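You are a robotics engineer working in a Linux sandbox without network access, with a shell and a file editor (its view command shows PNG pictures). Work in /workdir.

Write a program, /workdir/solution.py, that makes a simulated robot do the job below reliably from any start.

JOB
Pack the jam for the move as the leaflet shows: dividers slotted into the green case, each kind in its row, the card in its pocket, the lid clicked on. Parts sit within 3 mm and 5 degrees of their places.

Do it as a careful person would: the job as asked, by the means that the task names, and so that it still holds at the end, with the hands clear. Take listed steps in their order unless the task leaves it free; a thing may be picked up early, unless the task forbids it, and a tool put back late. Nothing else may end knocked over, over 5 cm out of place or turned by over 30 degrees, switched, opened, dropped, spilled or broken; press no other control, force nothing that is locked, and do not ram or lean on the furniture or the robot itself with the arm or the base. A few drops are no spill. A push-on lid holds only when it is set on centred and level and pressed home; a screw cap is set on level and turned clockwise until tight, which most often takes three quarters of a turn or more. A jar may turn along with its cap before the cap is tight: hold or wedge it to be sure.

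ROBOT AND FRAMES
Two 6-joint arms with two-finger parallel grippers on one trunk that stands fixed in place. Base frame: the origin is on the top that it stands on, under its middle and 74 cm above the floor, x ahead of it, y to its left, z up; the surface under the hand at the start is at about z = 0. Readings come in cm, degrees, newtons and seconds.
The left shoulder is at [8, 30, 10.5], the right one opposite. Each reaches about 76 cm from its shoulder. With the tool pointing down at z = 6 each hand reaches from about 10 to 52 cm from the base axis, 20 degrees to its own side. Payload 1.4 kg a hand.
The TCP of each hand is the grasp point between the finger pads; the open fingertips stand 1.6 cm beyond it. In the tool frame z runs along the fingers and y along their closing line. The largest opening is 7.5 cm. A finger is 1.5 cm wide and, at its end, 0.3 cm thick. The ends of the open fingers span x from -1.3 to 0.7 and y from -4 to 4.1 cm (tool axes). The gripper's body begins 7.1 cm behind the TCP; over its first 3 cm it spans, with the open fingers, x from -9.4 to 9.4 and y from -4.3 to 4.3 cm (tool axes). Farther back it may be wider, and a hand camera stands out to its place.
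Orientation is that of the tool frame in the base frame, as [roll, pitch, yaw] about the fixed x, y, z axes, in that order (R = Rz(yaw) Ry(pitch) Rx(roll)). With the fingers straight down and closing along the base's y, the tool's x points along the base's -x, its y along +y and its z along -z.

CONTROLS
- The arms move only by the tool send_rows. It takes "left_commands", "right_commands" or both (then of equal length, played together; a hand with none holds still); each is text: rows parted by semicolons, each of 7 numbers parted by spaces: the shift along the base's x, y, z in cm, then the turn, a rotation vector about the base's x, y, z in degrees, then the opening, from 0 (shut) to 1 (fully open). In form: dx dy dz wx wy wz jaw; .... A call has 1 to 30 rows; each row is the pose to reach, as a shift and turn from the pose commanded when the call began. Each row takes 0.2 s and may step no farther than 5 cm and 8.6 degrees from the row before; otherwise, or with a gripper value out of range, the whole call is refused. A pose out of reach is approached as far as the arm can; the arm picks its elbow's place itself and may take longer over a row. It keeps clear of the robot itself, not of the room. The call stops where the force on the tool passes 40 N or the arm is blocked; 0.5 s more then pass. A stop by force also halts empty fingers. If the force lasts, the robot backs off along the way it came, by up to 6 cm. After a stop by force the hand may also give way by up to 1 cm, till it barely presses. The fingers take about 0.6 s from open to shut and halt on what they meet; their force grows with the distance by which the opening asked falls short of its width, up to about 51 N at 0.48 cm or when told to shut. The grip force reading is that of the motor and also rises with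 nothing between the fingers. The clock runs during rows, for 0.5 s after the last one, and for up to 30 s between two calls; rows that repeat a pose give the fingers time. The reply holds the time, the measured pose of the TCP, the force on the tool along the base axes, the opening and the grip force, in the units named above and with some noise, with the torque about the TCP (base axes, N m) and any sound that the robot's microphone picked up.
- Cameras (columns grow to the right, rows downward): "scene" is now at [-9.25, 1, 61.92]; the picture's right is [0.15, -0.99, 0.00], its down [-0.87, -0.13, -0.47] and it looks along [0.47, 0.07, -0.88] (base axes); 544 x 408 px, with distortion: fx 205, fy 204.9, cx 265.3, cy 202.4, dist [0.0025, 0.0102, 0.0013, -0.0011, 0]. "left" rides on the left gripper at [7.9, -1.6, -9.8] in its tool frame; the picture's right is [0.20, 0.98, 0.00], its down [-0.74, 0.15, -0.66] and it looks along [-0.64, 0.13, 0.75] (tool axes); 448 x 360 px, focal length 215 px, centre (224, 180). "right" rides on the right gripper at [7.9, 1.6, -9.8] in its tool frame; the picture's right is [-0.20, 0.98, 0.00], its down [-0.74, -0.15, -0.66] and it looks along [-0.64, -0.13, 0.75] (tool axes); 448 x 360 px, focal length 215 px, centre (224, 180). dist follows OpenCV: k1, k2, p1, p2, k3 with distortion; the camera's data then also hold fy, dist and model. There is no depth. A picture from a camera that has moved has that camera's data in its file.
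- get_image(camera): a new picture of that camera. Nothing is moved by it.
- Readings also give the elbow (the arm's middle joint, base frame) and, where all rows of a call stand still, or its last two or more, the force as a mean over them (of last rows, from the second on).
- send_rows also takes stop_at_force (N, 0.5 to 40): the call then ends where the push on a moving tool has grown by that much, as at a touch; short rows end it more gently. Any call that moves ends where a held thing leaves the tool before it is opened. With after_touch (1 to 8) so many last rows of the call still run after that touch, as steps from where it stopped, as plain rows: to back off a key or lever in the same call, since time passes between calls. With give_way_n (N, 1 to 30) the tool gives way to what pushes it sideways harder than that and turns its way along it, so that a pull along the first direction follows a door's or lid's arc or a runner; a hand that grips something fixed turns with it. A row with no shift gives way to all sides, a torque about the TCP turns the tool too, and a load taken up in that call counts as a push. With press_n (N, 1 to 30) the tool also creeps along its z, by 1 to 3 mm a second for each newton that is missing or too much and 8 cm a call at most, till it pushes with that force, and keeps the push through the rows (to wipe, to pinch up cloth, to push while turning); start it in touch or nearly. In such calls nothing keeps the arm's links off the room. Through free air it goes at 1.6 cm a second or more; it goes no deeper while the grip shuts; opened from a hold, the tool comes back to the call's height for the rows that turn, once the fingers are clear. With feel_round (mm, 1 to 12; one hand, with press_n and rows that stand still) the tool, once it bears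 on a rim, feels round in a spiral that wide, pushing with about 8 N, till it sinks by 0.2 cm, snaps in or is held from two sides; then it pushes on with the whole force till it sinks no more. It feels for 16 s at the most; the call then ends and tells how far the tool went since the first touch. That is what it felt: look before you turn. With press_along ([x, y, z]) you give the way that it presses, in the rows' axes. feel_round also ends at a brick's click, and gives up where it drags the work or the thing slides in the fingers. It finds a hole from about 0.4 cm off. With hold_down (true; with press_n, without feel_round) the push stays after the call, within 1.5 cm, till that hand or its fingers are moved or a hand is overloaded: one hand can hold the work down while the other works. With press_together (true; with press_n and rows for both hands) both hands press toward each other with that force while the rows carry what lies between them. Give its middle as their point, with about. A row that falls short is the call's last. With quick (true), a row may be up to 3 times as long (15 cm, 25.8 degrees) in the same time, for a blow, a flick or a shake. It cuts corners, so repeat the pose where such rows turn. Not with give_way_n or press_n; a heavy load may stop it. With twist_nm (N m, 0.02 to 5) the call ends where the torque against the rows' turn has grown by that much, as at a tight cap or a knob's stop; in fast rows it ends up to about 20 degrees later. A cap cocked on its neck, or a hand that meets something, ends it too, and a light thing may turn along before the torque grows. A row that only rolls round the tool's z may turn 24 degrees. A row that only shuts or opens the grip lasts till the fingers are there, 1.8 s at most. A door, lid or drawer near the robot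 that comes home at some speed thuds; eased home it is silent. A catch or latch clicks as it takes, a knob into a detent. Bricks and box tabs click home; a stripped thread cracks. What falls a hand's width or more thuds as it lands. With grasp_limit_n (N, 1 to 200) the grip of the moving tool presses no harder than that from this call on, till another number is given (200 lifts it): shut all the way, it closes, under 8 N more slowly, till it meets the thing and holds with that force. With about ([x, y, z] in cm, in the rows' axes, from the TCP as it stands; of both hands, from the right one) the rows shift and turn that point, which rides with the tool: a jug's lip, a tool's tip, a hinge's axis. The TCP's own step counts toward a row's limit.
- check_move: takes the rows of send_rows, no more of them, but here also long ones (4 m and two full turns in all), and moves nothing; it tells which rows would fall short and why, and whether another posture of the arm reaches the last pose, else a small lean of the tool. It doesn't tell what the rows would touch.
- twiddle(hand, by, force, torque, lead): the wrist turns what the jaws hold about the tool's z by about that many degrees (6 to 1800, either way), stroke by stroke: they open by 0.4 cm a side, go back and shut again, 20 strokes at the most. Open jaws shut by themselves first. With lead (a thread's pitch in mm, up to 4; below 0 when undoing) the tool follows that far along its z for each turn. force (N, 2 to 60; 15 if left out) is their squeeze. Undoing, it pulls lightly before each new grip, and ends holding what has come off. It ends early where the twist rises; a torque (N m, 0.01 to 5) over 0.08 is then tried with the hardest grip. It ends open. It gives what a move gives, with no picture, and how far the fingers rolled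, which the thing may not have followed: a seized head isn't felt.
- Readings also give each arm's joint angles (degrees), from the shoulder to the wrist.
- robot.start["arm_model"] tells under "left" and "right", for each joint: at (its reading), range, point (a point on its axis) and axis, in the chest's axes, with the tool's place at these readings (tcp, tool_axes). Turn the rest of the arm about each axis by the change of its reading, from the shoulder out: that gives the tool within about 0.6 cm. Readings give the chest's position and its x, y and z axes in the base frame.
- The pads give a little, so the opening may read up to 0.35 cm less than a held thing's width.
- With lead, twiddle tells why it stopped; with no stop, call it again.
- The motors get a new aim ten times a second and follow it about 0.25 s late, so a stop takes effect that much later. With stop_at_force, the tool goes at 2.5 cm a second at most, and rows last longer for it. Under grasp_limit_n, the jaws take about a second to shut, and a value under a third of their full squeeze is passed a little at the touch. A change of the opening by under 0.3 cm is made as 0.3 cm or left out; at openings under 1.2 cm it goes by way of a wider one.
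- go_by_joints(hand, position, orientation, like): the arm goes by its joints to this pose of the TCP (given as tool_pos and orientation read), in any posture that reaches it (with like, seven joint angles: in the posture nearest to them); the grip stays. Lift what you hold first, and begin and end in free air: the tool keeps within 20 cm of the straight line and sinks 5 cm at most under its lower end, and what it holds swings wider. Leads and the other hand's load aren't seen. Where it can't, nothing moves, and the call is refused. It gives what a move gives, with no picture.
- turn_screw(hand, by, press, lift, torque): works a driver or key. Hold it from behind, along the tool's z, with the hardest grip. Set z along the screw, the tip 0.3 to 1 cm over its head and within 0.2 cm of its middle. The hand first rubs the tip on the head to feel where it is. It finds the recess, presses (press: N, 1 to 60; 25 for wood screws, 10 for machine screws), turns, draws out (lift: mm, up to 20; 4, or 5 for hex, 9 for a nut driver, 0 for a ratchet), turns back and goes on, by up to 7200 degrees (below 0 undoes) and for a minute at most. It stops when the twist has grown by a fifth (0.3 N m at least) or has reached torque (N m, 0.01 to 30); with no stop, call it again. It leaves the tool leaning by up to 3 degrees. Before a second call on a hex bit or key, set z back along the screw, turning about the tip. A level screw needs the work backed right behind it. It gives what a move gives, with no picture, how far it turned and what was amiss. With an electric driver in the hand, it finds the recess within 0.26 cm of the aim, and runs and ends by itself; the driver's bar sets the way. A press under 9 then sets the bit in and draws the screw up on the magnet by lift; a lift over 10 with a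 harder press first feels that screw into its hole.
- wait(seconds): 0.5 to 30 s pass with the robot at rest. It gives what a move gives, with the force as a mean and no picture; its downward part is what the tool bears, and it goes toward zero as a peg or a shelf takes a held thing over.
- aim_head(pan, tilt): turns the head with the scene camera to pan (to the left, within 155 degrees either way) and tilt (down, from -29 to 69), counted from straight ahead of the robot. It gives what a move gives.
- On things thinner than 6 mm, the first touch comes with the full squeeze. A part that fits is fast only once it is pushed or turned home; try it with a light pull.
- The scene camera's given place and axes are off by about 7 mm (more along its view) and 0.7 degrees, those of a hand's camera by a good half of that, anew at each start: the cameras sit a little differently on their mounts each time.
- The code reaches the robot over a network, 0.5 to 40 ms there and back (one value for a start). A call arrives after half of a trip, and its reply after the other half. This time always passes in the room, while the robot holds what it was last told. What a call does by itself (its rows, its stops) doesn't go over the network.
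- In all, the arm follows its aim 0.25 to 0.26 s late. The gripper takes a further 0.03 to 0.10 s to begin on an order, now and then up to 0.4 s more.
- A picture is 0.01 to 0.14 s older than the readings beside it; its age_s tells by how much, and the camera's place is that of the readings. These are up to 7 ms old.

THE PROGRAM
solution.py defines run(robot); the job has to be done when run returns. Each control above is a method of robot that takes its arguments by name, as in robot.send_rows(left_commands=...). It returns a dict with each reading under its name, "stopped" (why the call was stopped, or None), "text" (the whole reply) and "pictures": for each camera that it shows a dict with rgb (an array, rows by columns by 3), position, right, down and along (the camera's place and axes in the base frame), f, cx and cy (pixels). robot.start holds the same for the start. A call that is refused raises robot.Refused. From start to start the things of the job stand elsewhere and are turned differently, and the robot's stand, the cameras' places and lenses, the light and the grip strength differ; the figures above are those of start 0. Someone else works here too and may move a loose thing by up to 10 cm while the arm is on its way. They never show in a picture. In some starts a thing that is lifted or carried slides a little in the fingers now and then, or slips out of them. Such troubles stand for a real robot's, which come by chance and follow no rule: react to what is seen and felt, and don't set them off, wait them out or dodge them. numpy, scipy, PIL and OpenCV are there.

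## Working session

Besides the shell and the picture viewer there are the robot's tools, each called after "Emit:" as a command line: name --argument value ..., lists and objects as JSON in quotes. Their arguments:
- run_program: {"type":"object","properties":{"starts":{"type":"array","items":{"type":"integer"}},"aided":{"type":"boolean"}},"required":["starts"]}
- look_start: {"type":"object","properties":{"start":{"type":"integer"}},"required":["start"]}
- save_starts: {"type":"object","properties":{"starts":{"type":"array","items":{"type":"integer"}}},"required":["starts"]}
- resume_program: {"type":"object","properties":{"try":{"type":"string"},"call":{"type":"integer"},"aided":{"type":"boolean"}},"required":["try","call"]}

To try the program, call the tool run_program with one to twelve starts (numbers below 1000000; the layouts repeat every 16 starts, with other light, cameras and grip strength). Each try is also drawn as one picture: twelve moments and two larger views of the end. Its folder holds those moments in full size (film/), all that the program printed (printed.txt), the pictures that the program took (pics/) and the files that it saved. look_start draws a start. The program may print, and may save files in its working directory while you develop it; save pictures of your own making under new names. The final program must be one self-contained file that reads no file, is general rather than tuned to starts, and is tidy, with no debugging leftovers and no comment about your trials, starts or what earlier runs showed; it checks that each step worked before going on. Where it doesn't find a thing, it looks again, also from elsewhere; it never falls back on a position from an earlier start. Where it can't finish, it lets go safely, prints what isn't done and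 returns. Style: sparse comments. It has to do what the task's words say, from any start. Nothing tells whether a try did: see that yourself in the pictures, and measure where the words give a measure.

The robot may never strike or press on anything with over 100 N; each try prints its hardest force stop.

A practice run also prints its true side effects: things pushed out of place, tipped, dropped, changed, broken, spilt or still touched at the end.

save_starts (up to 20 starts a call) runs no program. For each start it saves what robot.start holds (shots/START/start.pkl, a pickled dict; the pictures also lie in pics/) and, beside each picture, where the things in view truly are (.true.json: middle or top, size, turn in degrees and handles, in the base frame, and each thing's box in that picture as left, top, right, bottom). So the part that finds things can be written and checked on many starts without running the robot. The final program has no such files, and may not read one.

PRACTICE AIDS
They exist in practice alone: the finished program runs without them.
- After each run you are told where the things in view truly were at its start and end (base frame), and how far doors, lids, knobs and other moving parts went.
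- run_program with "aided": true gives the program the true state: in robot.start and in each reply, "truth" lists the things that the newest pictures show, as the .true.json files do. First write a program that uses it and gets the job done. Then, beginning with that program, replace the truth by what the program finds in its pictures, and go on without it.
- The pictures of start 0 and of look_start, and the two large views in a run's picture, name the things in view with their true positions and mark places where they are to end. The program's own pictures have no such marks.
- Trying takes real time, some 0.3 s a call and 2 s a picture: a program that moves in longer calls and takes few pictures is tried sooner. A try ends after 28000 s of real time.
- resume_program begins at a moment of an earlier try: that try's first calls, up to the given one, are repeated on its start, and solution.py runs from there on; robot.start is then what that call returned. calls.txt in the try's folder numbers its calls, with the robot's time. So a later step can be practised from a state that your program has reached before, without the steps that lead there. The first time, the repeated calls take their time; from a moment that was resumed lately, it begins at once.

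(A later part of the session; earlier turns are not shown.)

Emit:
run_program --starts '[92,93,94,95,96,97,98,99,100,101,102,103]' --aided false

```text
start 92: the program ran to its end; ended at 789 s after 608 calls; force stops 0; side effects: none; picture: runs/047_start92/film.png
truly, at the start (base frame, cm): jam case middle [30.8, -1.0, 2.6], turned -1.0 degrees; white divider middle [23.4, -15.0, 3.0], turned 175.0 degrees; blue divider middle [22.9, -20.9, 3.0], turned 175.0 degrees; white divider middle [23.2, -17.9, 3.0], turned 175.0 degrees; blue divider middle [22.6, -23.9, 3.0], turned 175.0 degrees; fragile card middle [22.3, -26.9, 4.2], turned 175.0 degrees; cherry jam jar middle [29.4, 21.0, 3.4], turned 129.0 degrees; cherry jam jar middle [18.3, 18.6, 3.4], turned -166.0 degrees; cherry jam jar middle [34.5, 29.4, 3.4], turned -64.0 degrees; peach jam jar middle [43.7, 29.7, 3.4], turned -126.0 degrees; peach jam jar middle [19.9, 26.3, 3.4], turned 78.0 degrees; peach jam jar middle [33.5, 38.4, 3.4], turned -8.0 degrees; fig jam jar middle [24.5, 48.6, 3.4], turned 90.0 degrees; fig jam jar middle [19.0, 37.9, 3.4], turned 179.0 degrees; fig jam jar middle [37.3, 48.9, 3.4], turned -77.0 degrees; clear lid middle [42.5, -41.5, 2.8], turned -13.0 degrees
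truly, at the end (base frame, cm): jam case middle [30.8, -1.0, 2.6], turned -1.0 degrees; white divider middle [30.8, 2.6, 2.6], turned 179.0 degrees; blue divider middle [33.7, -0.5, 2.6], turned -91.0 degrees; white divider middle [30.7, -3.3, 2.6], turned 179.0 degrees; blue divider middle [27.8, -0.4, 2.6], turned -91.0 degrees; fragile card middle [30.7, -10.7, 3.8], turned 179.0 degrees; cherry jam jar middle [30.9, 5.5, 3.8], turned 83.0 degrees; cherry jam jar middle [36.8, 5.4, 3.8], turned 178.0 degrees; cherry jam jar middle [25.0, 5.7, 3.8], turned -110.0 degrees; peach jam jar middle [24.9, -0.3, 3.8], turned -171.0 degrees; peach jam jar middle [36.6, -0.5, 3.8], turned 17.0 degrees; peach jam jar middle [30.8, -0.3, 3.8], turned -69.0 degrees; fig jam jar middle [30.7, -6.2, 3.8], turned 0.0 degrees; fig jam jar middle [36.6, -6.5, 3.8], turned 73.0 degrees; fig jam jar middle [24.7, -6.1, 3.8], turned -153.0 degrees; clear lid middle [30.8, -0.4, 7.2], turned -1.0 degrees

start 93: the program ran to its end; ended at 786 s after 603 calls; force stops 0; side effects: none; picture: runs/047_start93/film.png
truly, at the start (base frame, cm): jam case middle [23.0, 1.8, 2.6], turned -179.0 degrees; white divider middle [36.1, -18.1, 3.0], turned -180.0 degrees; blue divider middle [36.1, -24.1, 3.0], turned -180.0 degrees; white divider middle [36.1, -21.1, 3.0], turned -180.0 degrees; blue divider middle [36.1, -27.1, 3.0], turned -180.0 degrees; fragile card middle [36.1, -30.1, 4.2], turned -180.0 degrees; cherry jam jar middle [20.5, 45.5, 3.4], turned -51.0 degrees; cherry jam jar middle [47.3, 11.1, 3.4], turned 60.0 degrees; cherry jam jar middle [40.0, 2.7, 3.4], turned -90.0 degrees; peach jam jar middle [23.5, 35.9, 3.4], turned -107.0 degrees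; peach jam jar middle [36.4, 26.4, 3.4], turned -161.0 degrees; peach jam jar middle [35.9, 16.8, 3.4], turned 93.0 degrees; fig jam jar middle [46.9, 32.8, 3.4], turned 133.0 degrees; fig jam jar middle [35.1, 35.5, 3.4], turned -20.0 degrees; fig jam jar middle [20.2, 23.5, 3.4], turned 130.0 degrees; clear lid middle [43.9, -47.1, 2.8], turned -86.0 degrees
truly, at the end (base frame, cm): jam case middle [23.0, 1.8, 2.6], turned -179.0 degrees; white divider middle [23.1, -1.8, 2.6], turned -179.0 degrees; blue divider middle [20.1, 1.1, 2.6], turned -89.0 degrees; white divider middle [22.9, 4.1, 2.6], turned -179.0 degrees; blue divider middle [26.0, 1.2, 2.6], turned -89.0 degrees; fragile card middle [22.9, 11.4, 3.8], turned 1.0 degrees; cherry jam jar middle [23.2, -4.6, 3.8], turned -171.0 degrees; cherry jam jar middle [17.3, -4.9, 3.8], turned 32.0 degrees; cherry jam jar middle [29.1, -4.7, 3.8], turned -104.0 degrees; peach jam jar middle [17.2, 1.2, 3.8], turned 164.0 degrees; peach jam jar middle [29.0, 1.4, 3.8], turned 156.0 degrees; peach jam jar middle [23.0, 1.3, 3.8], turned 51.0 degrees; fig jam jar middle [28.9, 7.3, 3.8], turned 75.0 degrees; fig jam jar middle [22.9, 7.2, 3.8], turned -93.0 degrees; fig jam jar middle [16.9, 6.9, 3.8], turned 87.0 degrees; clear lid middle [23.0, 1.2, 7.2], turned 1.0 degrees

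start 94: the program ran to its end; ended at 834 s after 615 calls; force stops 0; side effects: none; picture: runs/047_start94/film.png
truly, at the start (base frame, cm): jam case middle [33.4, 7.0, 2.6], turned -90.0 degrees; white divider middle [34.3, -7.7, 3.0], turned -162.0 degrees; blue divider middle [36.1, -13.4, 3.0], turned -162.0 degrees; white divider middle [35.2, -10.6, 3.0], turned -162.0 degrees; blue divider middle [37.0, -16.3, 3.0], turned -162.0 degrees; fragile card middle [37.9, -19.1, 4.2], turned -162.0 degrees; cherry jam jar middle [9.6, 16.9, 3.4], turned 102.0 degrees; cherry jam jar middle [22.0, 26.7, 3.4], turned -81.0 degrees; cherry jam jar middle [46.9, 32.0, 3.4], turned 24.0 degrees; peach jam jar middle [19.3, 54.4, 3.4], turned -94.0 degrees; peach jam jar middle [38.1, 23.9, 3.4], turned -127.0 degrees; peach jam jar middle [38.4, 43.2, 3.4], turned 165.0 degrees; fig jam jar middle [46.5, 21.5, 3.4], turned 158.0 degrees; fig jam jar middle [21.0, 35.7, 3.4], turned -29.0 degrees; clear lid middle [28.2, -35.2, 2.8], turned -96.0 degrees; slotted block middle [36.1, -13.4, 1.1], turned -72.0 degrees
truly, at the end (base frame, cm): jam case middle [33.4, 7.0, 2.6], turned -90.0 degrees; white divider middle [36.9, 7.0, 2.6], turned -90.0 degrees; blue divider middle [34.0, 4.0, 2.6], turned -180.0 degrees; white divider middle [31.0, 7.0, 2.6], turned -90.0 degrees; blue divider middle [33.9, 9.9, 2.6], turned 180.0 degrees; fragile card middle [23.8, 7.0, 3.8], turned -90.0 degrees; cherry jam jar middle [39.9, 1.0, 3.8], turned 55.0 degrees; cherry jam jar middle [39.9, 12.9, 3.8], turned -142.0 degrees; cherry jam jar middle [39.8, 7.0, 3.8], turned -22.0 degrees; peach jam jar middle [34.0, 7.1, 3.8], turned 175.0 degrees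; peach jam jar middle [34.0, 12.9, 3.8], turned -158.0 degrees; peach jam jar middle [33.9, 1.1, 3.8], turned 103.0 degrees; fig jam jar middle [28.1, 13.0, 3.8], turned 112.0 degrees; fig jam jar middle [28.2, 1.0, 3.8], turned -120.0 degrees; fig jam jar middle [28.1, 7.0, 3.8], turned -147.0 degrees; clear lid middle [34.0, 7.0, 7.2], turned 90.0 degrees

start 95: the program ran to its end; ended at 800 s after 603 calls; force stops 0; side effects: none; picture: runs/047_start95/film.png
truly, at the start (base frame, cm): jam case middle [36.0, 2.5, 2.6], turned -105.0 degrees; white divider middle [37.6, -13.8, 3.0], turned 173.0 degrees; blue divider middle [36.9, -19.8, 3.0], turned 173.0 degrees; white divider middle [37.3, -16.8, 3.0], turned 173.0 degrees; blue divider middle [36.5, -22.7, 3.0], turned 173.0 degrees; fragile card middle [36.2, -25.7, 4.2], turned 173.0 degrees; cherry jam jar middle [17.5, 2.9, 3.4], turned 113.0 degrees; cherry jam jar middle [37.2, 39.7, 3.4], turned -3.0 degrees; peach jam jar middle [42.6, 19.8, 3.4], turned 165.0 degrees; peach jam jar middle [42.1, 28.3, 3.4], turned 162.0 degrees; peach jam jar middle [38.9, 48.5, 3.4], turned 147.0 degrees; fig jam jar middle [14.4, 17.0, 3.4], turned 89.0 degrees; fig jam jar middle [20.3, 31.6, 3.4], turned 20.0 degrees; fig jam jar middle [29.0, 23.9, 3.4], turned -33.0 degrees; clear lid middle [43.0, -42.2, 2.8], turned -66.0 degrees; slotted block middle [36.9, -19.8, 1.1], turned -97.0 degrees
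truly, at the end (base frame, cm): jam case middle [36.0, 2.5, 2.6], turned -105.0 degrees; white divider middle [39.5, 1.5, 2.6], turned -106.0 degrees; blue divider middle [35.9, -0.6, 2.6], turned 165.0 degrees; white divider middle [33.8, 3.1, 2.6], turned -106.0 degrees; blue divider middle [37.4, 5.2, 2.6], turned -15.0 degrees; fragile card middle [26.7, 5.0, 3.8], turned -105.0 degrees; cherry jam jar middle [43.9, 6.4, 3.8], turned 41.0 degrees; cherry jam jar middle [40.7, -5.0, 3.8], turned 81.0 degrees; cherry jam jar middle [42.3, 0.9, 3.8], turned -78.0 degrees; peach jam jar middle [35.1, -3.3, 3.8], turned 119.0 degrees; peach jam jar middle [38.2, 8.0, 3.8], turned 101.0 degrees; peach jam jar middle [36.6, 2.3, 3.8], turned 71.0 degrees; fig jam jar middle [32.5, 9.7, 3.8], turned 58.0 degrees; fig jam jar middle [29.2, -1.8, 3.8], turned -72.0 degrees; fig jam jar middle [30.9, 3.9, 3.8], turned -64.0 degrees; clear lid middle [36.6, 2.3, 7.2], turned 75.0 degrees

start 96: the program ran to its end; ended at 716 s after 549 calls; force stops 0; side effects: none; picture: runs/047_start96/film.png
truly, at the start (base frame, cm): jam case middle [27.1, 15.1, 2.6], turned -90.0 degrees; white divider middle [36.7, -4.5, 3.0], turned 155.0 degrees; blue divider middle [34.2, -9.9, 3.0], turned 155.0 degrees; white divider middle [35.4, -7.2, 3.0], turned 155.0 degrees; blue divider middle [32.9, -12.7, 3.0], turned 155.0 degrees; fragile card middle [31.6, -15.4, 4.2], turned 155.0 degrees; cherry jam jar middle [24.1, 32.4, 3.4], turned -98.0 degrees; cherry jam jar middle [43.3, 37.4, 3.4], turned 53.0 degrees; peach jam jar middle [34.2, 34.0, 3.4], turned -115.0 degrees; peach jam jar middle [14.2, 47.1, 3.4], turned -55.0 degrees; peach jam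 jar middle [34.7, 46.8, 3.4], turned -75.0 degrees; fig jam jar middle [0.3, 18.0, 3.4], turned -115.0 degrees; fig jam jar middle [25.7, 54.9, 3.4], turned 25.0 degrees; fig jam jar middle [10.9, 9.5, 3.4], turned -38.0 degrees; clear lid middle [27.7, -33.6, 2.8], turned -169.0 degrees; slotted block middle [34.2, -9.9, 1.1], turned -115.0 degrees
truly, at the end (base frame, cm): jam case middle [27.1, 15.1, 2.6], turned -90.0 degrees; white divider middle [30.6, 15.1, 2.6], turned 90.0 degrees; blue divider middle [27.7, 12.2, 2.6], turned -180.0 degrees; white divider middle [24.7, 15.1, 2.6], turned 90.0 degrees; blue divider middle [27.7, 18.0, 2.6], turned 180.0 degrees; fragile card middle [17.4, 15.1, 3.8], turned -90.0 degrees; cherry jam jar middle [33.5, 21.0, 3.8], turned -173.0 degrees; cherry jam jar middle [33.6, 15.1, 3.8], turned 93.0 degrees; cherry jam jar middle [33.5, 9.2, 3.8], turned -7.0 degrees; peach jam jar middle [27.6, 15.0, 3.8], turned -161.0 degrees; peach jam jar middle [27.7, 21.0, 3.8], turned -161.0 degrees; peach jam jar middle [27.7, 9.3, 3.8], turned -150.0 degrees; fig jam jar middle [21.7, 21.0, 3.8], turned -71.0 degrees; fig jam jar middle [21.7, 15.2, 3.8], turned -65.0 degrees; fig jam jar middle [21.8, 9.2, 3.8], turned -9.0 degrees; clear lid middle [27.7, 15.1, 7.2], turned -90.0 degrees

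start 97: the program ran to its end; ended at 1195 s after 835 calls; force stops 0; side effects: none; picture: runs/047_start97/film.png
truly, at the start (base frame, cm): jam case middle [35.5, -16.2, 2.6], turned -90.0 degrees; white divider middle [28.3, -30.8, 3.0], turned -178.0 degrees; blue divider middle [28.5, -36.8, 3.0], turned -178.0 degrees; white divider middle [28.4, -33.8, 3.0], turned -178.0 degrees; blue divider middle [28.6, -39.8, 3.0], turned -178.0 degrees; fragile card middle [28.7, -42.8, 4.2], turned -178.0 degrees; cherry jam jar middle [38.1, -0.1, 3.4], turned -13.0 degrees; cherry jam jar middle [18.0, -21.1, 3.4], turned 46.0 degrees; cherry jam jar middle [29.0, 7.3, 3.4], turned 109.0 degrees; peach jam jar middle [43.3, 15.8, 3.4], turned -120.0 degrees; peach jam jar middle [21.5, 30.2, 3.4], turned -65.0 degrees; peach jam jar middle [8.3, 12.3, 3.4], turned -13.0 degrees; fig jam jar middle [46.0, 5.5, 3.4], turned -18.0 degrees; fig jam jar middle [58.1, 12.4, 3.4], turned 179.0 degrees; fig jam jar middle [20.6, -13.1, 3.4], turned -95.0 degrees; clear lid middle [37.4, -62.9, 2.8], turned 140.0 degrees
truly, at the end (base frame, cm): jam case middle [35.5, -16.2, 2.6], turned -90.0 degrees; white divider middle [39.1, -16.2, 2.6], turned -90.0 degrees; blue divider middle [36.1, -19.2, 2.6], turned -180.0 degrees; white divider middle [33.2, -16.2, 2.6], turned -90.0 degrees; blue divider middle [36.1, -13.3, 2.6], turned -180.0 degrees; fragile card middle [25.9, -16.3, 3.8], turned -90.0 degrees; cherry jam jar middle [41.9, -10.3, 3.8], turned -14.0 degrees; cherry jam jar middle [42.1, -22.1, 3.8], turned 45.0 degrees; cherry jam jar middle [42.0, -16.2, 3.8], turned 79.0 degrees; peach jam jar middle [36.0, -10.2, 3.8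], turned -151.0 degrees; peach jam jar middle [36.0, -22.2, 3.8], turned 160.0 degrees; peach jam jar middle [36.0, -16.3, 3.8], turned -14.0 degrees; fig jam jar middle [30.2, -10.3, 3.8], turned 35.0 degrees; fig jam jar middle [30.2, -22.2, 3.8], turned 149.0 degrees; fig jam jar middle [30.1, -16.2, 3.8], turned -96.0 degrees; clear lid middle [36.1, -16.2, 7.2], turned -90.0 degrees

start 98: the program ran to its end; ended at 865 s after 641 calls; force stops 0; side effects: none; picture: runs/047_start98/film.png
truly, at the start (base frame, cm): jam case middle [37.5, -16.7, 2.6], turned 13.0 degrees; white divider middle [34.5, -33.7, 3.0], turned -166.0 degrees; blue divider middle [36.0, -39.5, 3.0], turned -166.0 degrees; white divider middle [35.3, -36.6, 3.0], turned -166.0 degrees; blue divider middle [36.8, -42.4, 3.0], turned -166.0 degrees; fragile card middle [37.5, -45.3, 4.2], turned -166.0 degrees; cherry jam jar middle [21.6, 24.3, 3.4], turned 51.0 degrees; cherry jam jar middle [18.8, -10.5, 3.4], turned -86.0 degrees; cherry jam jar middle [35.5, 7.9, 3.4], turned -13.0 degrees; peach jam jar middle [8.7, 5.9, 3.4], turned 17.0 degrees; peach jam jar middle [59.4, 9.5, 3.4], turned -24.0 degrees; peach jam jar middle [18.1, 0.9, 3.4], turned -10.0 degrees; fig jam jar middle [37.1, -0.2, 3.4], turned -88.0 degrees; fig jam jar middle [30.7, 31.1, 3.4], turned 121.0 degrees; fig jam jar middle [38.9, 17.2, 3.4], turned 42.0 degrees; clear lid middle [33.6, -62.6, 2.8], turned 9.0 degrees
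truly, at the end (base frame, cm): jam case middle [37.6, -16.7, 2.6], turned 13.0 degrees; white divider middle [36.7, -13.3, 2.6], turned -167.0 degrees; blue divider middle [40.2, -15.4, 2.6], turned -77.0 degrees; white divider middle [38.1, -19.0, 2.6], turned -167.0 degrees; blue divider middle [34.6, -16.9, 2.6], turned -77.0 degrees; fragile card middle [39.7, -26.2, 3.8], turned -166.0 degrees; cherry jam jar middle [41.7, -9.1, 3.8], turned 2.0 degrees; cherry jam jar middle [30.3, -11.7, 3.8], turned -104.0 degrees; cherry jam jar middle [36.0, -10.5, 3.8], turned -16.0 degrees; peach jam jar middle [37.4, -16.2, 3.8], turned -15.0 degrees; peach jam jar middle [43.2, -14.7, 3.8], turned -100.0 degrees; peach jam jar middle [31.5, -17.5, 3.8], turned -43.0 degrees; fig jam jar middle [32.9, -23.2, 3.8], turned -120.0 degrees; fig jam jar middle [38.8, -21.8, 3.8], turned -16.0 degrees; fig jam jar middle [44.3, -20.5, 3.8], turned -6.0 degrees; clear lid middle [37.4, -16.1, 7.2], turned 14.0 degrees

start 99: the program ran to its end; ended at 813 s after 593 calls; force stops 0; side effects: none; picture: runs/047_start99/film.png
truly, at the start (base frame, cm): jam case middle [35.4, -3.4, 2.6], turned 89.0 degrees; white divider middle [39.4, -20.6, 3.0], turned 176.0 degrees; blue divider middle [39.1, -26.6, 3.0], turned 176.0 degrees; white divider middle [39.2, -23.6, 3.0], turned 176.0 degrees; blue divider middle [38.9, -29.6, 3.0], turned 176.0 degrees; fragile card middle [38.7, -32.6, 4.2], turned 176.0 degrees; cherry jam jar middle [25.6, 34.2, 3.4], turned 83.0 degrees; cherry jam jar middle [33.6, 11.9, 3.4], turned 15.0 degrees; cherry jam jar middle [38.1, 36.8, 3.4], turned -149.0 degrees; peach jam jar middle [28.5, 24.7, 3.4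], turned 140.0 degrees; peach jam jar middle [54.7, 18.9, 3.4], turned -16.0 degrees; peach jam jar middle [51.0, 36.2, 3.4], turned -102.0 degrees; fig jam jar middle [43.4, 12.2, 3.4], turned 139.0 degrees; fig jam jar middle [17.4, -18.1, 3.4], turned 58.0 degrees; fig jam jar middle [5.8, 8.4, 3.4], turned 96.0 degrees; clear lid middle [34.4, -52.2, 2.8], turned 47.0 degrees
truly, at the end (base frame, cm): jam case middle [35.4, -3.4, 2.6], turned 89.0 degrees; white divider middle [31.8, -3.3, 2.6], turned -91.0 degrees; blue divider middle [34.9, -0.4, 2.6], turned 179.0 degrees; white divider middle [37.7, -3.4, 2.6], turned -91.0 degrees; blue divider middle [34.7, -6.3, 2.6], turned 179.0 degrees; fragile card middle [45.0, -3.6, 3.8], turned -90.0 degrees; cherry jam jar middle [28.9, -3.1, 3.8], turned 20.0 degrees; cherry jam jar middle [28.8, -9.3, 3.8], turned -3.0 degrees; cherry jam jar middle [29.1, 2.6, 3.8], turned 163.0 degrees; peach jam jar middle [34.8, 2.5, 3.8], turned 108.0 degrees; peach jam jar middle [34.7, -9.2, 3.8], turned -34.0 degrees; peach jam jar middle [34.7, -3.4, 3.8], turned -150.0 degrees; fig jam jar middle [40.8, 2.5, 3.8], turned 121.0 degrees; fig jam jar middle [40.5, -9.4, 3.8], turned 86.0 degrees; fig jam jar middle [40.6, -3.4, 3.8], turned 169.0 degrees; clear lid middle [34.8, -3.4, 7.2], turned 89.0 degrees

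start 100: the program ran to its end; ended at 884 s after 663 calls; force stops 0; side effects: none; picture: runs/047_start100/film.png
truly, at the start (base frame, cm): jam case middle [36.6, -21.4, 2.6], turned -82.0 degrees; white divider middle [27.6, -35.6, 3.0], turned -178.0 degrees; blue divider middle [27.8, -41.6, 3.0], turned -178.0 degrees; white divider middle [27.7, -38.6, 3.0], turned -178.0 degrees; blue divider middle [27.9, -44.6, 3.0], turned -178.0 degrees; fragile card middle [28.0, -47.6, 4.2], turned -178.0 degrees; cherry jam jar middle [16.0, 2.6, 3.4], turned 96.0 degrees; cherry jam jar middle [24.9, -2.3, 3.4], turned -9.0 degrees; cherry jam jar middle [46.3, -5.6, 3.4], turned -121.0 degrees; peach jam jar middle [9.3, 11.7, 3.4], turned 85.0 degrees; peach jam jar middle [18.5, -17.7, 3.4], turned 131.0 degrees; peach jam jar middle [35.2, -4.4, 3.4], turned 62.0 degrees; fig jam jar middle [41.2, 10.9, 3.4], turned -87.0 degrees; fig jam jar middle [54.5, 15.2, 3.4], turned -18.0 degrees; fig jam jar middle [28.1, 5.3, 3.4], turned 110.0 degrees; clear lid middle [31.8, -65.1, 2.8], turned -72.0 degrees
truly, at the end (base frame, cm): jam case middle [36.6, -21.4, 2.6], turned -82.0 degrees; white divider middle [40.1, -20.9, 2.6], turned -82.0 degrees; blue divider middle [37.6, -24.3, 2.6], turned -173.0 degrees; white divider middle [34.3, -21.7, 2.6], turned -82.0 degrees; blue divider middle [36.8, -18.4, 2.6], turned -173.0 degrees; fragile card middle [27.0, -22.7, 3.8], turned -83.0 degrees; cherry jam jar middle [43.1, -20.5, 3.8], turned 43.0 degrees; cherry jam jar middle [42.3, -14.7, 3.8], turned -16.0 degrees; cherry jam jar middle [43.7, -26.4, 3.8], turned -144.0 degrees; peach jam jar middle [37.9, -27.1, 3.8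], turned 33.0 degrees; peach jam jar middle [36.3, -15.5, 3.8], turned 154.0 degrees; peach jam jar middle [37.1, -21.3, 3.8], turned 38.0 degrees; fig jam jar middle [30.5, -16.3, 3.8], turned -96.0 degrees; fig jam jar middle [32.1, -27.9, 3.8], turned -146.0 degrees; fig jam jar middle [31.2, -22.1, 3.8], turned 72.0 degrees; clear lid middle [37.2, -21.3, 7.2], turned 98.0 degrees

start 101: the program ran to its end; ended at 773 s after 586 calls; force stops 0; side effects: none; picture: runs/047_start101/film.png
truly, at the start (base frame, cm): jam case middle [24.5, -16.1, 2.6], turned -72.0 degrees; white divider middle [31.9, -34.1, 3.0], turned 170.0 degrees; blue divider middle [30.9, -40.0, 3.0], turned 170.0 degrees; white divider middle [31.4, -37.0, 3.0], turned 170.0 degrees; blue divider middle [30.4, -42.9, 3.0], turned 170.0 degrees; cherry jam jar middle [38.6, 30.6, 3.4], turned 168.0 degrees; cherry jam jar middle [35.4, 9.0, 3.4], turned 51.0 degrees; cherry jam jar middle [48.1, 17.7, 3.4], turned -122.0 degrees; peach jam jar middle [9.0, 11.8, 3.4], turned 18.0 degrees; peach jam jar middle [32.9, 1.1, 3.4], turned -75.0 degrees; peach jam jar middle [34.3, 21.9, 3.4], turned 45.0 degrees; fig jam jar middle [44.4, -1.5, 3.4], turned 108.0 degrees; fig jam jar middle [44.7, -24.3, 3.4], turned 134.0 degrees; fig jam jar middle [44.8, -11.4, 3.4], turned 54.0 degrees; clear lid middle [34.8, -63.2, 2.8], turned 178.0 degrees; slotted block middle [30.9, -40.0, 1.1], turned -100.0 degrees
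truly, at the end (base frame, cm): jam case middle [24.5, -16.1, 2.6], turned -72.0 degrees; white divider middle [27.9, -15.0, 2.6], turned -72.0 degrees; blue divider middle [26.0, -18.7, 2.6], turned -162.0 degrees; white divider middle [22.3, -16.8, 2.6], turned -72.0 degrees; blue divider middle [24.3, -13.0, 2.6], turned -162.0 degrees; fragile card middle [15.3, -19.1, 3.8], turned -73.0 degrees; cherry jam jar middle [29.0, -8.4, 3.8], turned 128.0 degrees; cherry jam jar middle [32.4, -19.7, 3.8], turned 11.0 degrees; cherry jam jar middle [30.8, -14.0, 3.8], turned -162.0 degrees; peach jam jar middle [26.8, -21.4, 3.8], turned -7.0 degrees; peach jam jar middle [25.1, -15.9, 3.8], turned -101.0 degrees; peach jam jar middle [23.4, -10.2, 3.8], turned -10.0 degrees; fig jam jar middle [21.0, -23.3, 3.8], turned 128.0 degrees; fig jam jar middle [19.4, -17.8, 3.8], turned 153.0 degrees; fig jam jar middle [17.7, -12.1, 3.8], turned 89.0 degrees; clear lid middle [25.1, -15.9, 7.2], turned -72.0 degrees

start 102: the program ran to its end; ended at 816 s after 612 calls; force stops 0; side effects: none; picture: runs/047_start102/film.png
truly, at the start (base frame, cm): jam case middle [21.6, 2.7, 2.6], turned -1.0 degrees; white divider middle [31.2, -12.9, 3.0], turned 158.0 degrees; blue divider middle [28.9, -18.4, 3.0], turned 158.0 degrees; white divider middle [30.0, -15.6, 3.0], turned 158.0 degrees; blue divider middle [27.7, -21.2, 3.0], turned 158.0 degrees; fragile card middle [26.6, -24.0, 4.2], turned 158.0 degrees; cherry jam jar middle [53.7, 48.6, 3.4], turned 113.0 degrees; cherry jam jar middle [30.9, 23.9, 3.4], turned 53.0 degrees; cherry jam jar middle [37.6, -2.5, 3.4], turned 7.0 degrees; peach jam jar middle [16.1, 47.3, 3.4],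 turned 14.0 degrees; peach jam jar middle [35.8, 11.4, 3.4], turned -11.0 degrees; peach jam jar middle [24.5, 47.5, 3.4], turned -55.0 degrees; fig jam jar middle [45.8, 14.1, 3.4], turned -169.0 degrees; fig jam jar middle [16.1, 23.0, 3.4], turned -130.0 degrees; fig jam jar middle [42.3, 34.7, 3.4], turned 3.0 degrees; clear lid middle [39.6, -44.9, 2.8], turned 150.0 degrees
truly, at the end (base frame, cm): jam case middle [21.6, 2.7, 2.6], turned -1.0 degrees; white divider middle [21.6, 6.2, 2.6], turned 179.0 degrees; blue divider middle [24.5, 3.2, 2.6], turned -91.0 degrees; white divider middle [21.5, 0.3, 2.6], turned 179.0 degrees; blue divider middle [18.7, 3.2, 2.6], turned -90.0 degrees; fragile card middle [21.5, -7.0, 3.8], turned 180.0 degrees; cherry jam jar middle [15.7, 9.3, 3.8], turned 38.0 degrees; cherry jam jar middle [21.6, 9.3, 3.8], turned 9.0 degrees; cherry jam jar middle [27.5, 9.2, 3.8], turned 8.0 degrees; peach jam jar middle [27.7, 3.2, 3.8], turned -119.0 degrees; peach jam jar middle [15.7, 3.4, 3.8], turned -24.0 degrees; peach jam jar middle [21.7, 3.3, 3.8], turned -144.0 degrees; fig jam jar middle [27.5, -2.6, 3.8], turned 162.0 degrees; fig jam jar middle [15.7, -2.4, 3.8], turned 97.0 degrees; fig jam jar middle [21.5, -2.6, 3.8], turned -71.0 degrees; clear lid middle [21.6, 3.3, 7.2], turned 180.0 degrees

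start 103: the program ran to its end; ended at 984 s after 713 calls; force stops 0; side effects: none; picture: runs/047_start103/film.png
truly, at the start (base frame, cm): jam case middle [31.5, -19.3, 2.6], turned -88.0 degrees; white divider middle [33.2, -32.8, 3.0], turned -175.0 degrees; blue divider middle [33.7, -38.7, 3.0], turned -175.0 degrees; white divider middle [33.4, -35.7, 3.0], turned -175.0 degrees; blue divider middle [33.9, -41.7, 3.0], turned -175.0 degrees; fragile card middle [34.2, -44.7, 4.2], turned -175.0 degrees; cherry jam jar middle [39.0, 10.3, 3.4], turned 112.0 degrees; cherry jam jar middle [12.0, -8.1, 3.4], turned 155.0 degrees; cherry jam jar middle [62.6, 11.9, 3.4], turned 97.0 degrees; peach jam jar middle [30.0, 15.2, 3.4], turned 51.0 degrees; peach jam jar middle [14.9, 11.1, 3.4], turned 98.0 degrees; peach jam jar middle [52.2, 20.7, 3.4], turned -149.0 degrees; fig jam jar middle [23.4, 4.2, 3.4], turned -37.0 degrees; fig jam jar middle [43.2, -0.1, 3.4], turned -113.0 degrees; fig jam jar middle [39.5, 22.6, 3.4], turned -47.0 degrees; clear lid middle [15.6, -56.3, 2.8], turned -5.0 degrees
truly, at the end (base frame, cm): jam case middle [31.5, -19.3, 2.6], turned -88.0 degrees; white divider middle [35.0, -19.2, 2.6], turned -88.0 degrees; blue divider middle [32.1, -22.2, 2.6], turned -178.0 degrees; white divider middle [29.1, -19.4, 2.6], turned -88.0 degrees; blue divider middle [31.9, -16.4, 2.6], turned -178.0 degrees; fragile card middle [21.8, -19.6, 3.8], turned -89.0 degrees; cherry jam jar middle [37.6, -13.3, 3.8], turned 114.0 degrees; cherry jam jar middle [38.0, -19.1, 3.8], turned 97.0 degrees; cherry jam jar middle [38.0, -24.9, 3.8], turned -3.0 degrees; peach jam jar middle [31.7, -13.5, 3.8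], turned 38.0 degrees; peach jam jar middle [32.1, -19.2, 3.8], turned 55.0 degrees; peach jam jar middle [32.1, -25.1, 3.8], turned 78.0 degrees; fig jam jar middle [26.0, -19.3, 3.8], turned -66.0 degrees; fig jam jar middle [26.0, -13.6, 3.8], turned -111.0 degrees; fig jam jar middle [26.2, -25.2, 3.8], turned -151.0 degrees; clear lid middle [32.1, -19.3, 7.2], turned 92.0 degrees
```

```bash
cd /workdir; cmp solution.py old/solution_047_final.py && echo same; ls runs/047_start97 runs/047_start97/film | head -30; cat score.py; for d in runs/047_*; do echo -n "$d: "; cat $d/printed.txt | head -3; echo; done; cat around.py
```

```text
same
runs/047_start97:
calls.txt
film
film.png
pics
printed.txt
solution.py

runs/047_start97/film:
00_0s.png
01_57s.png
02_91s.png
03_193s.png
04_302s.png
05_447s.png
06_554s.png
07_690s.png
08_759s.png
09_1054s.png
10_1133s.png
11_1195s.png
import re,sys,numpy as np
P={'white':[(0,2.95,2.6,0),(0,-2.95,2.6,0)],'blue':[(2.95,0,2.6,90),(-2.95,0,2.6,90)],'fragile':[(0,-10.27,3.8,0)],'clear':[(0,0,7.2,0)]}
for k,y in (('cherry',5.9),('peach',0),('fig',-5.9)): P[k]=[(x,y,3.8,None) for x in(-5.9,0,5.9)]
for line in open(sys.argv[1]):
    s,rest=line.split(':',1); it=[]
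    for part in rest.split(';'):
        m=re.match(r'\s*(\w+).*\[(.*)\](?:, turned (\S+))?',part); it.append((m[1],np.array(eval(m[2])),float(m[3]) if m[3] else None))
    _,c,yaw=it[0]; best=None
    # the frame: the reported case pose, refined within its rounding by the dividers, card and lid
    for dx in np.linspace(-.05,.05,5):
      for dy in np.linspace(-.05,.05,5):
        for da in np.linspace(-.5,.5,11):
            a=np.radians(yaw+da); R=np.array([[np.cos(a),-np.sin(a)],[np.sin(a),np.cos(a)]]); o=c[:2]+[dx,dy]+R@[0,.6]; E=[];used=set()
            for n,p,t in it[1:]:
                l=np.r_[R.T@(p[:2]-o),p[2]]; i=min(range(len(P[n])),key=lambda i:np.linalg.norm(l-P[n][i][:3])); q=P[n][i]; used.add((n,i))
                E.append((n,np.linalg.norm(l-q[:3]),0 if q[3] is None else abs((t-yaw-da-q[3]+90)%180-90),q[3] is None))
            cost=sum(e[1]**2*(0.3 if e[3] else 1) for e in E)
            if best is None or cost<best[0]: best=cost,E,len(used)
    E=best[1]; w=max(E,key=lambda e:e[1])
    print(s,'sites',best[2],'worst %s %.2f'%w[:2],'turn %.1f'%max(e[2] for e in E),'|',' '.join('%d'%round(100*e[1]) for e in E))
runs/047_start100: 
runs/047_start101: 
runs/047_start102: 
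runs/047_start103: 
runs/047_start92: 
runs/047_start93: 
runs/047_start94: 
runs/047_start95: 
runs/047_start96: 
runs/047_start97: 
runs/047_start98: 
runs/047_start99: 
import sys,glob,os,re,cv2,numpy as np
# rows: for each extra look-around, the two hand pictures before it and its three head pictures
rows=[]
for run in sys.argv[1:]:
    pics=sorted(glob.glob(f'runs/{run}/pics/*.png'))
    sc=[i for i,p in enumerate(pics) if 'scene' in p and not os.path.basename(p).startswith('000')][6:]
    for k in range(0,len(sc),3):
        i=sc[k]; sel=pics[i-2:i]+[pics[j] for j in (sc[k],sc[k+2])]
        ims=[]
        for p in sel:
            im=cv2.imread(p); im=(255*(im/255.)**0.7).astype(np.uint8)
            if 'scene' in p: im=im[40:340,90:460]
            im=cv2.resize(im,(370,300)); cv2.putText(im,run+' '+os.path.basename(p)[:-4],(3,14),0,0.45,(0,255,255),1); ims.append(im)
        rows.append(np.hstack(ims))
cv2.imwrite('v/a.png',np.vstack(rows)); print(len(rows))
```

```bash
cd /workdir
cat > ends/047.txt <<'E'
92: jam [30.8,-1.0,2.6], turned -1; white [30.8,2.6,2.6], turned 179; blue [33.7,-0.5,2.6], turned -91; white [30.7,-3.3,2.6], turned 179; blue [27.8,-0.4,2.6], turned -91; fragile [30.7,-10.7,3.8], turned 179; cherry [30.9,5.5,3.8]; cherry [36.8,5.4,3.8]; cherry [25.0,5.7,3.8]; peach [24.9,-0.3,3.8]; peach [36.6,-0.5,3.8]; peach [30.8,-0.3,3.8]; fig [30.7,-6.2,3.8]; fig [36.6,-6.5,3.8]; fig [24.7,-6.1,3.8]; clear [30.8,-0.4,7.2], turned -1
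93: jam [23.0,1.8,2.6], turned -179; white [23.1,-1.8,2.6], turned -179; blue [20.1,1.1,2.6], turned -89; white [22.9,4.1,2.6], turned -179; blue [26.0,1.2,2.6], turned -89; fragile [22.9,11.4,3.8], turned 1; cherry [23.2,-4.6,3.8]; cherry [17.3,-4.9,3.8]; cherry [29.1,-4.7,3.8]; peach [17.2,1.2,3.8]; peach [29.0,1.4,3.8]; peach [23.0,1.3,3.8]; fig [28.9,7.3,3.8]; fig [22.9,7.2,3.8]; fig [16.9,6.9,3.8]; clear [23.0,1.2,7.2], turned 1
94: jam [33.4,7.0,2.6], turned -90; white [36.9,7.0,2.6], turned -90; blue [34.0,4.0,2.6], turned -180; white [31.0,7.0,2.6], turned -90; blue [33.9,9.9,2.6], turned 180; fragile [23.8,7.0,3.8], turned -90; cherry [39.9,1.0,3.8]; cherry [39.9,12.9,3.8]; cherry [39.8,7.0,3.8]; peach [34.0,7.1,3.8]; peach [34.0,12.9,3.8]; peach [33.9,1.1,3.8]; fig [28.1,13.0,3.8]; fig [28.2,1.0,3.8]; fig [28.1,7.0,3.8]; clear [34.0,7.0,7.2], turned 90
95: jam [36.0,2.5,2.6], turned -105; white [39.5,1.5,2.6], turned -106; blue [35.9,-0.6,2.6], turned 165; white [33.8,3.1,2.6], turned -106; blue [37.4,5.2,2.6], turned -15; fragile [26.7,5.0,3.8], turned -105; cherry [43.9,6.4,3.8]; cherry [40.7,-5.0,3.8]; cherry [42.3,0.9,3.8]; peach [35.1,-3.3,3.8]; peach [38.2,8.0,3.8]; peach [36.6,2.3,3.8]; fig [32.5,9.7,3.8]; fig [29.2,-1.8,3.8]; fig [30.9,3.9,3.8]; clear [36.6,2.3,7.2], turned 75
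96: jam [27.1,15.1,2.6], turned -90; white [30.6,15.1,2.6], turned 90; blue [27.7,12.2,2.6], turned -180; white [24.7,15.1,2.6], turned 90; blue [27.7,18.0,2.6], turned 180; fragile [17.4,15.1,3.8], turned -90; cherry [33.5,21.0,3.8]; cherry [33.6,15.1,3.8]; cherry [33.5,9.2,3.8]; peach [27.6,15.0,3.8]; peach [27.7,21.0,3.8]; peach [27.7,9.3,3.8]; fig [21.7,21.0,3.8]; fig [21.7,15.2,3.8]; fig [21.8,9.2,3.8]; clear [27.7,15.1,7.2], turned -90
97: jam [35.5,-16.2,2.6], turned -90; white [39.1,-16.2,2.6], turned -90; blue [36.1,-19.2,2.6], turned -180; white [33.2,-16.2,2.6], turned -90; blue [36.1,-13.3,2.6], turned -180; fragile [25.9,-16.3,3.8], turned -90; cherry [41.9,-10.3,3.8]; cherry [42.1,-22.1,3.8]; cherry [42.0,-16.2,3.8]; peach [36.0,-10.2,3.8]; peach [36.0,-22.2,3.8]; peach [36.0,-16.3,3.8]; fig [30.2,-10.3,3.8]; fig [30.2,-22.2,3.8]; fig [30.1,-16.2,3.8]; clear [36.1,-16.2,7.2], turned -90
98: jam [37.6,-16.7,2.6], turned 13; white [36.7,-13.3,2.6], turned -167; blue [40.2,-15.4,2.6], turned -77; white [38.1,-19.0,2.6], turned -167; blue [34.6,-16.9,2.6], turned -77; fragile [39.7,-26.2,3.8], turned -166; cherry [41.7,-9.1,3.8]; cherry [30.3,-11.7,3.8]; cherry [36.0,-10.5,3.8]; peach [37.4,-16.2,3.8]; peach [43.2,-14.7,3.8]; peach [31.5,-17.5,3.8]; fig [32.9,-23.2,3.8]; fig [38.8,-21.8,3.8]; fig [44.3,-20.5,3.8]; clear [37.4,-16.1,7.2], turned 14
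99: jam [35.4,-3.4,2.6], turned 89; white [31.8,-3.3,2.6], turned -91; blue [34.9,-0.4,2.6], turned 179; white [37.7,-3.4,2.6], turned -91; blue [34.7,-6.3,2.6], turned 179; fragile [45.0,-3.6,3.8], turned -90; cherry [28.9,-3.1,3.8]; cherry [28.8,-9.3,3.8]; cherry [29.1,2.6,3.8]; peach [34.8,2.5,3.8]; peach [34.7,-9.2,3.8]; peach [34.7,-3.4,3.8]; fig [40.8,2.5,3.8]; fig [40.5,-9.4,3.8]; fig [40.6,-3.4,3.8]; clear [34.8,-3.4,7.2], turned 89
100: jam [36.6,-21.4,2.6], turned -82; white [40.1,-20.9,2.6], turned -82; blue [37.6,-24.3,2.6], turned -173; white [34.3,-21.7,2.6], turned -82; blue [36.8,-18.4,2.6], turned -173; fragile [27.0,-22.7,3.8], turned -83; cherry [43.1,-20.5,3.8]; cherry [42.3,-14.7,3.8]; cherry [43.7,-26.4,3.8]; peach [37.9,-27.1,3.8]; peach [36.3,-15.5,3.8]; peach [37.1,-21.3,3.8]; fig [30.5,-16.3,3.8]; fig [32.1,-27.9,3.8]; fig [31.2,-22.1,3.8]; clear [37.2,-21.3,7.2], turned 98
101: jam [24.5,-16.1,2.6], turned -72; white [27.9,-15.0,2.6], turned -72; blue [26.0,-18.7,2.6], turned -162; white [22.3,-16.8,2.6], turned -72; blue [24.3,-13.0,2.6], turned -162; fragile [15.3,-19.1,3.8], turned -73; cherry [29.0,-8.4,3.8]; cherry [32.4,-19.7,3.8]; cherry [30.8,-14.0,3.8]; peach [26.8,-21.4,3.8]; peach [25.1,-15.9,3.8]; peach [23.4,-10.2,3.8]; fig [21.0,-23.3,3.8]; fig [19.4,-17.8,3.8]; fig [17.7,-12.1,3.8]; clear [25.1,-15.9,7.2], turned -72
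102: jam [21.6,2.7,2.6], turned -1; white [21.6,6.2,2.6], turned 179; blue [24.5,3.2,2.6], turned -91; white [21.5,0.3,2.6], turned 179; blue [18.7,3.2,2.6], turned -90; fragile [21.5,-7.0,3.8], turned 180; cherry [15.7,9.3,3.8]; cherry [21.6,9.3,3.8]; cherry [27.5,9.2,3.8]; peach [27.7,3.2,3.8]; peach [15.7,3.4,3.8]; peach [21.7,3.3,3.8]; fig [27.5,-2.6,3.8]; fig [15.7,-2.4,3.8]; fig [21.5,-2.6,3.8]; clear [21.6,3.3,7.2], turned 180
103: jam [31.5,-19.3,2.6], turned -88; white [35.0,-19.2,2.6], turned -88; blue [32.1,-22.2,2.6], turned -178; white [29.1,-19.4,2.6], turned -88; blue [31.9,-16.4,2.6], turned -178; fragile [21.8,-19.6,3.8], turned -89; cherry [37.6,-13.3,3.8]; cherry [38.0,-19.1,3.8]; cherry [38.0,-24.9,3.8]; peach [31.7,-13.5,3.8]; peach [32.1,-19.2,3.8]; peach [32.1,-25.1,3.8]; fig [26.0,-19.3,3.8]; fig [26.0,-13.6,3.8]; fig [26.2,-25.2,3.8]; clear [32.1,-19.3,7.2], turned 92
E
python score.py ends/047.txt; head -5 runs/047_start97/calls.txt | cut -c1-200; for d in runs/047_*; do echo -n "$d scene pics: $(ls $d/pics | grep -c scene) "; grep -ci "snap" $d/calls.txt; done; grep -il "left the tool\|thud" runs/047_*/calls.txt
```

```text
92 sites 15 worst fig 0.14 turn 0.1 | 6 6 6 6 8 2 2 11 2 8 10 10 11 14 2
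93 sites 15 worst peach 0.15 turn 0.1 | 3 2 8 3 7 13 8 10 15 13 13 14 13 14 4
94 sites 15 worst fig 0.16 turn 0.0 | 3 6 3 9 9 10 2 8 10 2 8 10 16 3 2
95 sites 15 worst fig 0.18 turn 0.7 | 5 9 2 4 4 6 9 14 8 2 3 14 18 5 3
96 sites 15 worst fig 0.13 turn 0.0 | 3 6 3 6 1 8 2 8 13 2 10 8 13 2 2
97 sites 15 worst peach 0.15 turn 0.3 | 5 3 6 3 7 7 7 1 14 15 13 6 6 11 2
98 sites 15 worst fig 0.21 turn 0.8 | 5 11 2 10 8 12 5 12 6 10 17 12 9 21 4
99 sites 15 worst cherry 0.17 turn 1.2 | 3 6 3 2 5 14 17 12 11 8 8 9 5 11 5
100 sites 15 worst fig 0.12 turn 0.7 | 3 7 6 3 1 9 8 11 9 8 7 5 6 12 4
101 sites 15 worst fig 0.27 turn 0.7 | 1 1 2 13 9 11 11 13 14 1 12 27 14 4 1
102 sites 15 worst peach 0.20 turn 0.5 | 4 7 8 11 2 9 14 10 20 7 10 9 18 6 3
103 sites 15 worst fig 0.22 turn 0.7 | 1 5 3 9 2 19 5 16 21 10 15 22 5 20 5
1 0.9 s send_rows
2 0.9 s get_image
3 2.1 s send_rows
4 2.1 s get_image
5 3.2 s send_rows
runs/047_start100 scene pics: 26 0
runs/047_start101 scene pics: 20 0
runs/047_start102 scene pics: 20 0
runs/047_start103 scene pics: 50 0
runs/047_start92 scene pics: 20 0
runs/047_start93 scene pics: 20 0
runs/047_start94 scene pics: 20 0
runs/047_start95 scene pics: 20 0
runs/047_start96 scene pics: 20 0
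runs/047_start97 scene pics: 44 0
runs/047_start98 scene pics: 32 0
runs/047_start99 scene pics: 20 0
```

```bash
cd /workdir; grep "MISFIT.*fig\|DONE fig\|REVIEW.*fig\|^PLAN.*fig" runs/046_start85/debug.txt | cut -c1-150; sed -i 's/\[6:\]$/[9:]/' around.py; ls runs/047_start92/pics | grep scene | tr '\n' ' '; python around.py 047_start97 047_start98 047_start100
```

```text
PLAN 1.0 right fig jar (np.int64(0), np.int64(5)) t=626/826
 MISFIT held fig jar [ 0.17  0.07 -0.   -0.01 -0.01 -0.  ] 0.95  | true [ 0.07 -5.88  3.8 ] err [-0.07 -0.09  0.03] yaw 0.0 tilt 0.0/0.4
 MISFIT held fig jar [-0.09 -0.03 -0.   -0.01 -0.01 -0.  ] 0.96  | true [-0.18 -6.01  3.8 ] err [-0.07 -0.11  0.03] yaw 0.0 tilt 0.0/0.1
 MISFIT fig jar [-0.07 -0.05  0.   -0.01 -0.01 -0.  ] 0.97  | true [-0.18 -6.01  3.8 ] err [-0.18 -0.11  0.  ] yaw 0.0 tilt 0.0/0.0
 DONE fig jar [-0.06 -0.04 -0.   -0.02 -0.01 -0.  ] 0.94  | true [-0.18 -6.01  3.8 ] err [-0.18 -0.11  0.  ] yaw 0.0 tilt 0.0/0.0
PLAN 1.1 right fig jar (np.int64(2), np.int64(6)) t=666/877
 MISFIT held fig jar [ 0.06 -0.01 -0.    0.01  0.01  0.  ] 0.93  | true [-5.94 -5.93  3.8 ] err [-0.07 -0.03 -0.  ] yaw 0.0 tilt 0.0/0.2
 MISFIT fig jar [ 0.06 -0.01 -0.    0.01  0.01  0.  ] 0.90  | true [-5.94 -5.93  3.8 ] err [-0.04 -0.03  0.  ] yaw 0.0 tilt 0.0/0.0
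 DONE fig jar [ 0.06 -0.04 -0.    0.   -0.   -0.  ] 0.93  | true [-5.94 -5.93  3.8 ] err [-0.04 -0.03  0.  ] yaw 0.0 tilt 0.0/0.0
PLAN 1.6 right fig jar (np.int64(3), np.int64(7)) t=700/923
 MISFIT held fig jar [0.15 0.38 0.   0.01 0.01 0.  ] 0.92  | true [ 6.08 -5.84  4.  ] err [-0.04 -0.19  0.04] yaw 0.0 tilt 0.0/0.7
 MISFIT held fig jar [-0.15  0.4   0.    0.    0.    0.  ] 0.77  | true [ 5.76 -5.84  4.  ] err [-0.08 -0.17 -0.01] yaw 0.0 tilt 0.0/0.9
 MISFIT held fig jar [-0.15  0.43  0.    0.   -0.   -0.  ] 0.76  | true [ 5.79 -5.74  4.  ] err [-0.05 -0.1  -0.02] yaw 0.0 tilt 0.0/0.9
 MISFIT held fig jar [-0.24  0.69  0.   -0.02  0.01  0.  ] 0.64  | true [ 5.76 -5.84  4.3 ] err [-0.11 -0.17  0.02] yaw 0.0 tilt 1.0/0.9
 MISFIT fig jar [-0.06  0.23 -0.   -0.    0.    0.  ] 0.93  | true [ 5.76 -5.84  3.8 ] err [-0.14  0.06  0.  ] yaw 0.0 tilt 0.0/0.0
 MISFIT held fig jar [ 0.05  0.   -0.   -0.01  0.    0.  ] 0.96  | true [ 5.83 -5.96  3.8 ] err [-0.11 -0.09  0.01] yaw 0.0 tilt 0.0/0.2
 MISFIT fig jar [ 0.05 -0.01 -0.   -0.01  0.01  0.  ] 0.93  | true [ 5.83 -5.96  3.8 ] err [-0.07 -0.06  0.  ] yaw 0.0 tilt 0.0/0.0
 DONE fig jar [ 0.06 -0.02 -0.   -0.01  0.01  0.  ] 0.98  | true [ 5.83 -5.96  3.8 ] err [-0.07 -0.06  0.  ] yaw 0.0 tilt 0.0/0.0
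 REVIEW 585 fig jar [ 0.05  0.01 -0.    0.   -0.01 -0.  ] 0.93  | true [-5.94 -5.93  3.8 ] err [-0.1   0.01  0.  ] yaw 0.0 tilt 0.0/0.0
 REVIEW 585 fig jar [-0.06 -0.06 -0.    0.   -0.   -0.  ] 0.81  | true [-0.18 -6.01  3.8 ] err [-0.12 -0.07  0.  ] yaw 0.0 tilt 0.0/0.0
 REVIEW 585 fig jar [ 0.07 -0.07 -0.    0.    0.    0.  ] 0.70  | true [ 5.83 -5.96  3.8 ] err [-0.13 -0.04  0.  ] yaw 0.0 tilt 0.0/0.0
 REVIEW 587 fig jar [ 0.04 -0.01 -0.   -0.   -0.    0.  ] 0.98  | true [-5.94 -5.93  3.8 ] err [-0.1   0.01  0.  ] yaw 0.0 tilt 0.0/0.0
 REVIEW 587 fig jar [-0.05 -0.04 -0.    0.01 -0.   -0.  ] 0.93  | true [-0.18 -6.01  3.8 ] err [-0.12 -0.07  0.  ] yaw 0.0 tilt 0.0/0.0
 REVIEW 587 fig jar [0. 0. 0. 0. 0. 0.] 0.00  | true [ 5.83 -5.96  3.8 ] err [-0.13 -0.04  0.  ] yaw 0.0 tilt 0.0/0.0
 REVIEW 589 fig jar [ 0.06  0.02 -0.   -0.01 -0.   -0.  ] 0.95  | true [-5.94 -5.93  3.8 ] err [-0.1   0.01  0.  ] yaw 0.0 tilt 0.0/0.0
 REVIEW 589 fig jar [-0.06 -0.02 -0.   -0.01 -0.01 -0.  ] 0.96  | true [-0.18 -6.01  3.8 ] err [-0.12 -0.07  0.  ] yaw 0.0 tilt 0.0/0.0
 REVIEW 589 fig jar [ 0.01 -0.02 -0.   -0.01  0.01  0.  ] 0.70  | true [ 5.83 -5.96  3.8 ] err [-0.13 -0.04  0.  ] yaw 0.0 tilt 0.0/0.0
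 REVIEW 591 fig jar [0. 0. 0. 0. 0. 0.] 0.00  | true [-5.94 -5.93  3.8 ] err [-0.1   0.01  0.  ] yaw 0.0 tilt 0.0/0.0
 REVIEW 591 fig jar [0. 0. 0. 0. 0. 0.] 0.00  | true [-0.18 -6.01  3.8 ] err [-0.12 -0.07  0.  ] yaw 0.0 tilt 0.0/0.0
 REVIEW 591 fig jar [0. 0. 0. 0. 0. 0.] 0.00  | true [ 5.83 -5.96  3.8 ] err [-0.13 -0.04  0.  ] yaw 0.0 tilt 0.0/0.0
 REVIEW 593 fig jar [ 0.05 -0.01 -0.   -0.01 -0.01 -0.  ] 0.98  | true [-5.94 -5.93  3.8 ] err [-0.1   0.01  0.  ] yaw 0.0 tilt 0.0/0.0
 REVIEW 593 fig jar [-0.06 -0.05 -0.   -0.   -0.01 -0.  ] 0.92  | true [-0.18 -6.01  3.8 ] err [-0.12 -0.07  0.  ] yaw 0.0 tilt 0.0/0.0
 REVIEW 593 fig jar [ 0.04 -0.01 -0.   -0.01  0.    0.  ] 0.79  | true [ 5.83 -5.96  3.8 ] err [-0.13 -0.04  0.  ] yaw 0.0 tilt 0.0/0.0
 REVIEW 595 fig jar [0. 0. 0. 0. 0. 0.] 0.00  | true [-5.94 -5.93  3.8 ] err [-0.1   0.01  0.  ] yaw 0.0 tilt 0.0/0.0
 REVIEW 595 fig jar [-0.1  -0.06 -0.    0.01 -0.    0.  ] 0.93  | true [-0.18 -6.01  3.8 ] err [-0.12 -0.07  0.  ] yaw 0.0 tilt 0.0/0.0
 REVIEW 595 fig jar [ 0.05 -0.04 -0.    0.01  0.03 -0.  ] 0.95  | true [ 5.83 -5.96  3.8 ] err [-0.13 -0.04  0.  ] yaw 0.0 tilt 0.0/0.0
 REVIEW 597 fig jar [ 0.06 -0.02 -0.   -0.02 -0.01 -0.  ] 0.81  | true [-5.94 -5.93  3.8 ] err [-0.1   0.01  0.  ] yaw 0.0 tilt 0.0/0.0
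 REVIEW 597 fig jar [-0.08 -0.05 -0.   -0.01  0.   -0.  ] 0.74  | true [-0.18 -6.01  3.8 ] err [-0.12 -0.07  0.  ] yaw 0.0 tilt 0.0/0.0
 REVIEW 597 fig jar [ 0.03  0.04 -0.   -0.01  0.01  0.  ] 0.93  | true [ 5.83 -5.96  3.8 ] err [-0.13 -0.04  0.  ] yaw 0.0 tilt 0.0/0.0
000_scene.json 000_scene.png 015_scene.json 015_scene.png 017_scene.json 017_scene.png 019_scene.json 019_scene.png 046_scene.json 046_scene.png 048_scene.json 048_scene.png 050_scene.json 050_scene.png 074_scene.json 074_scene.png 076_scene.json 076_scene.png 078_scene.json 078_scene.png 7
```

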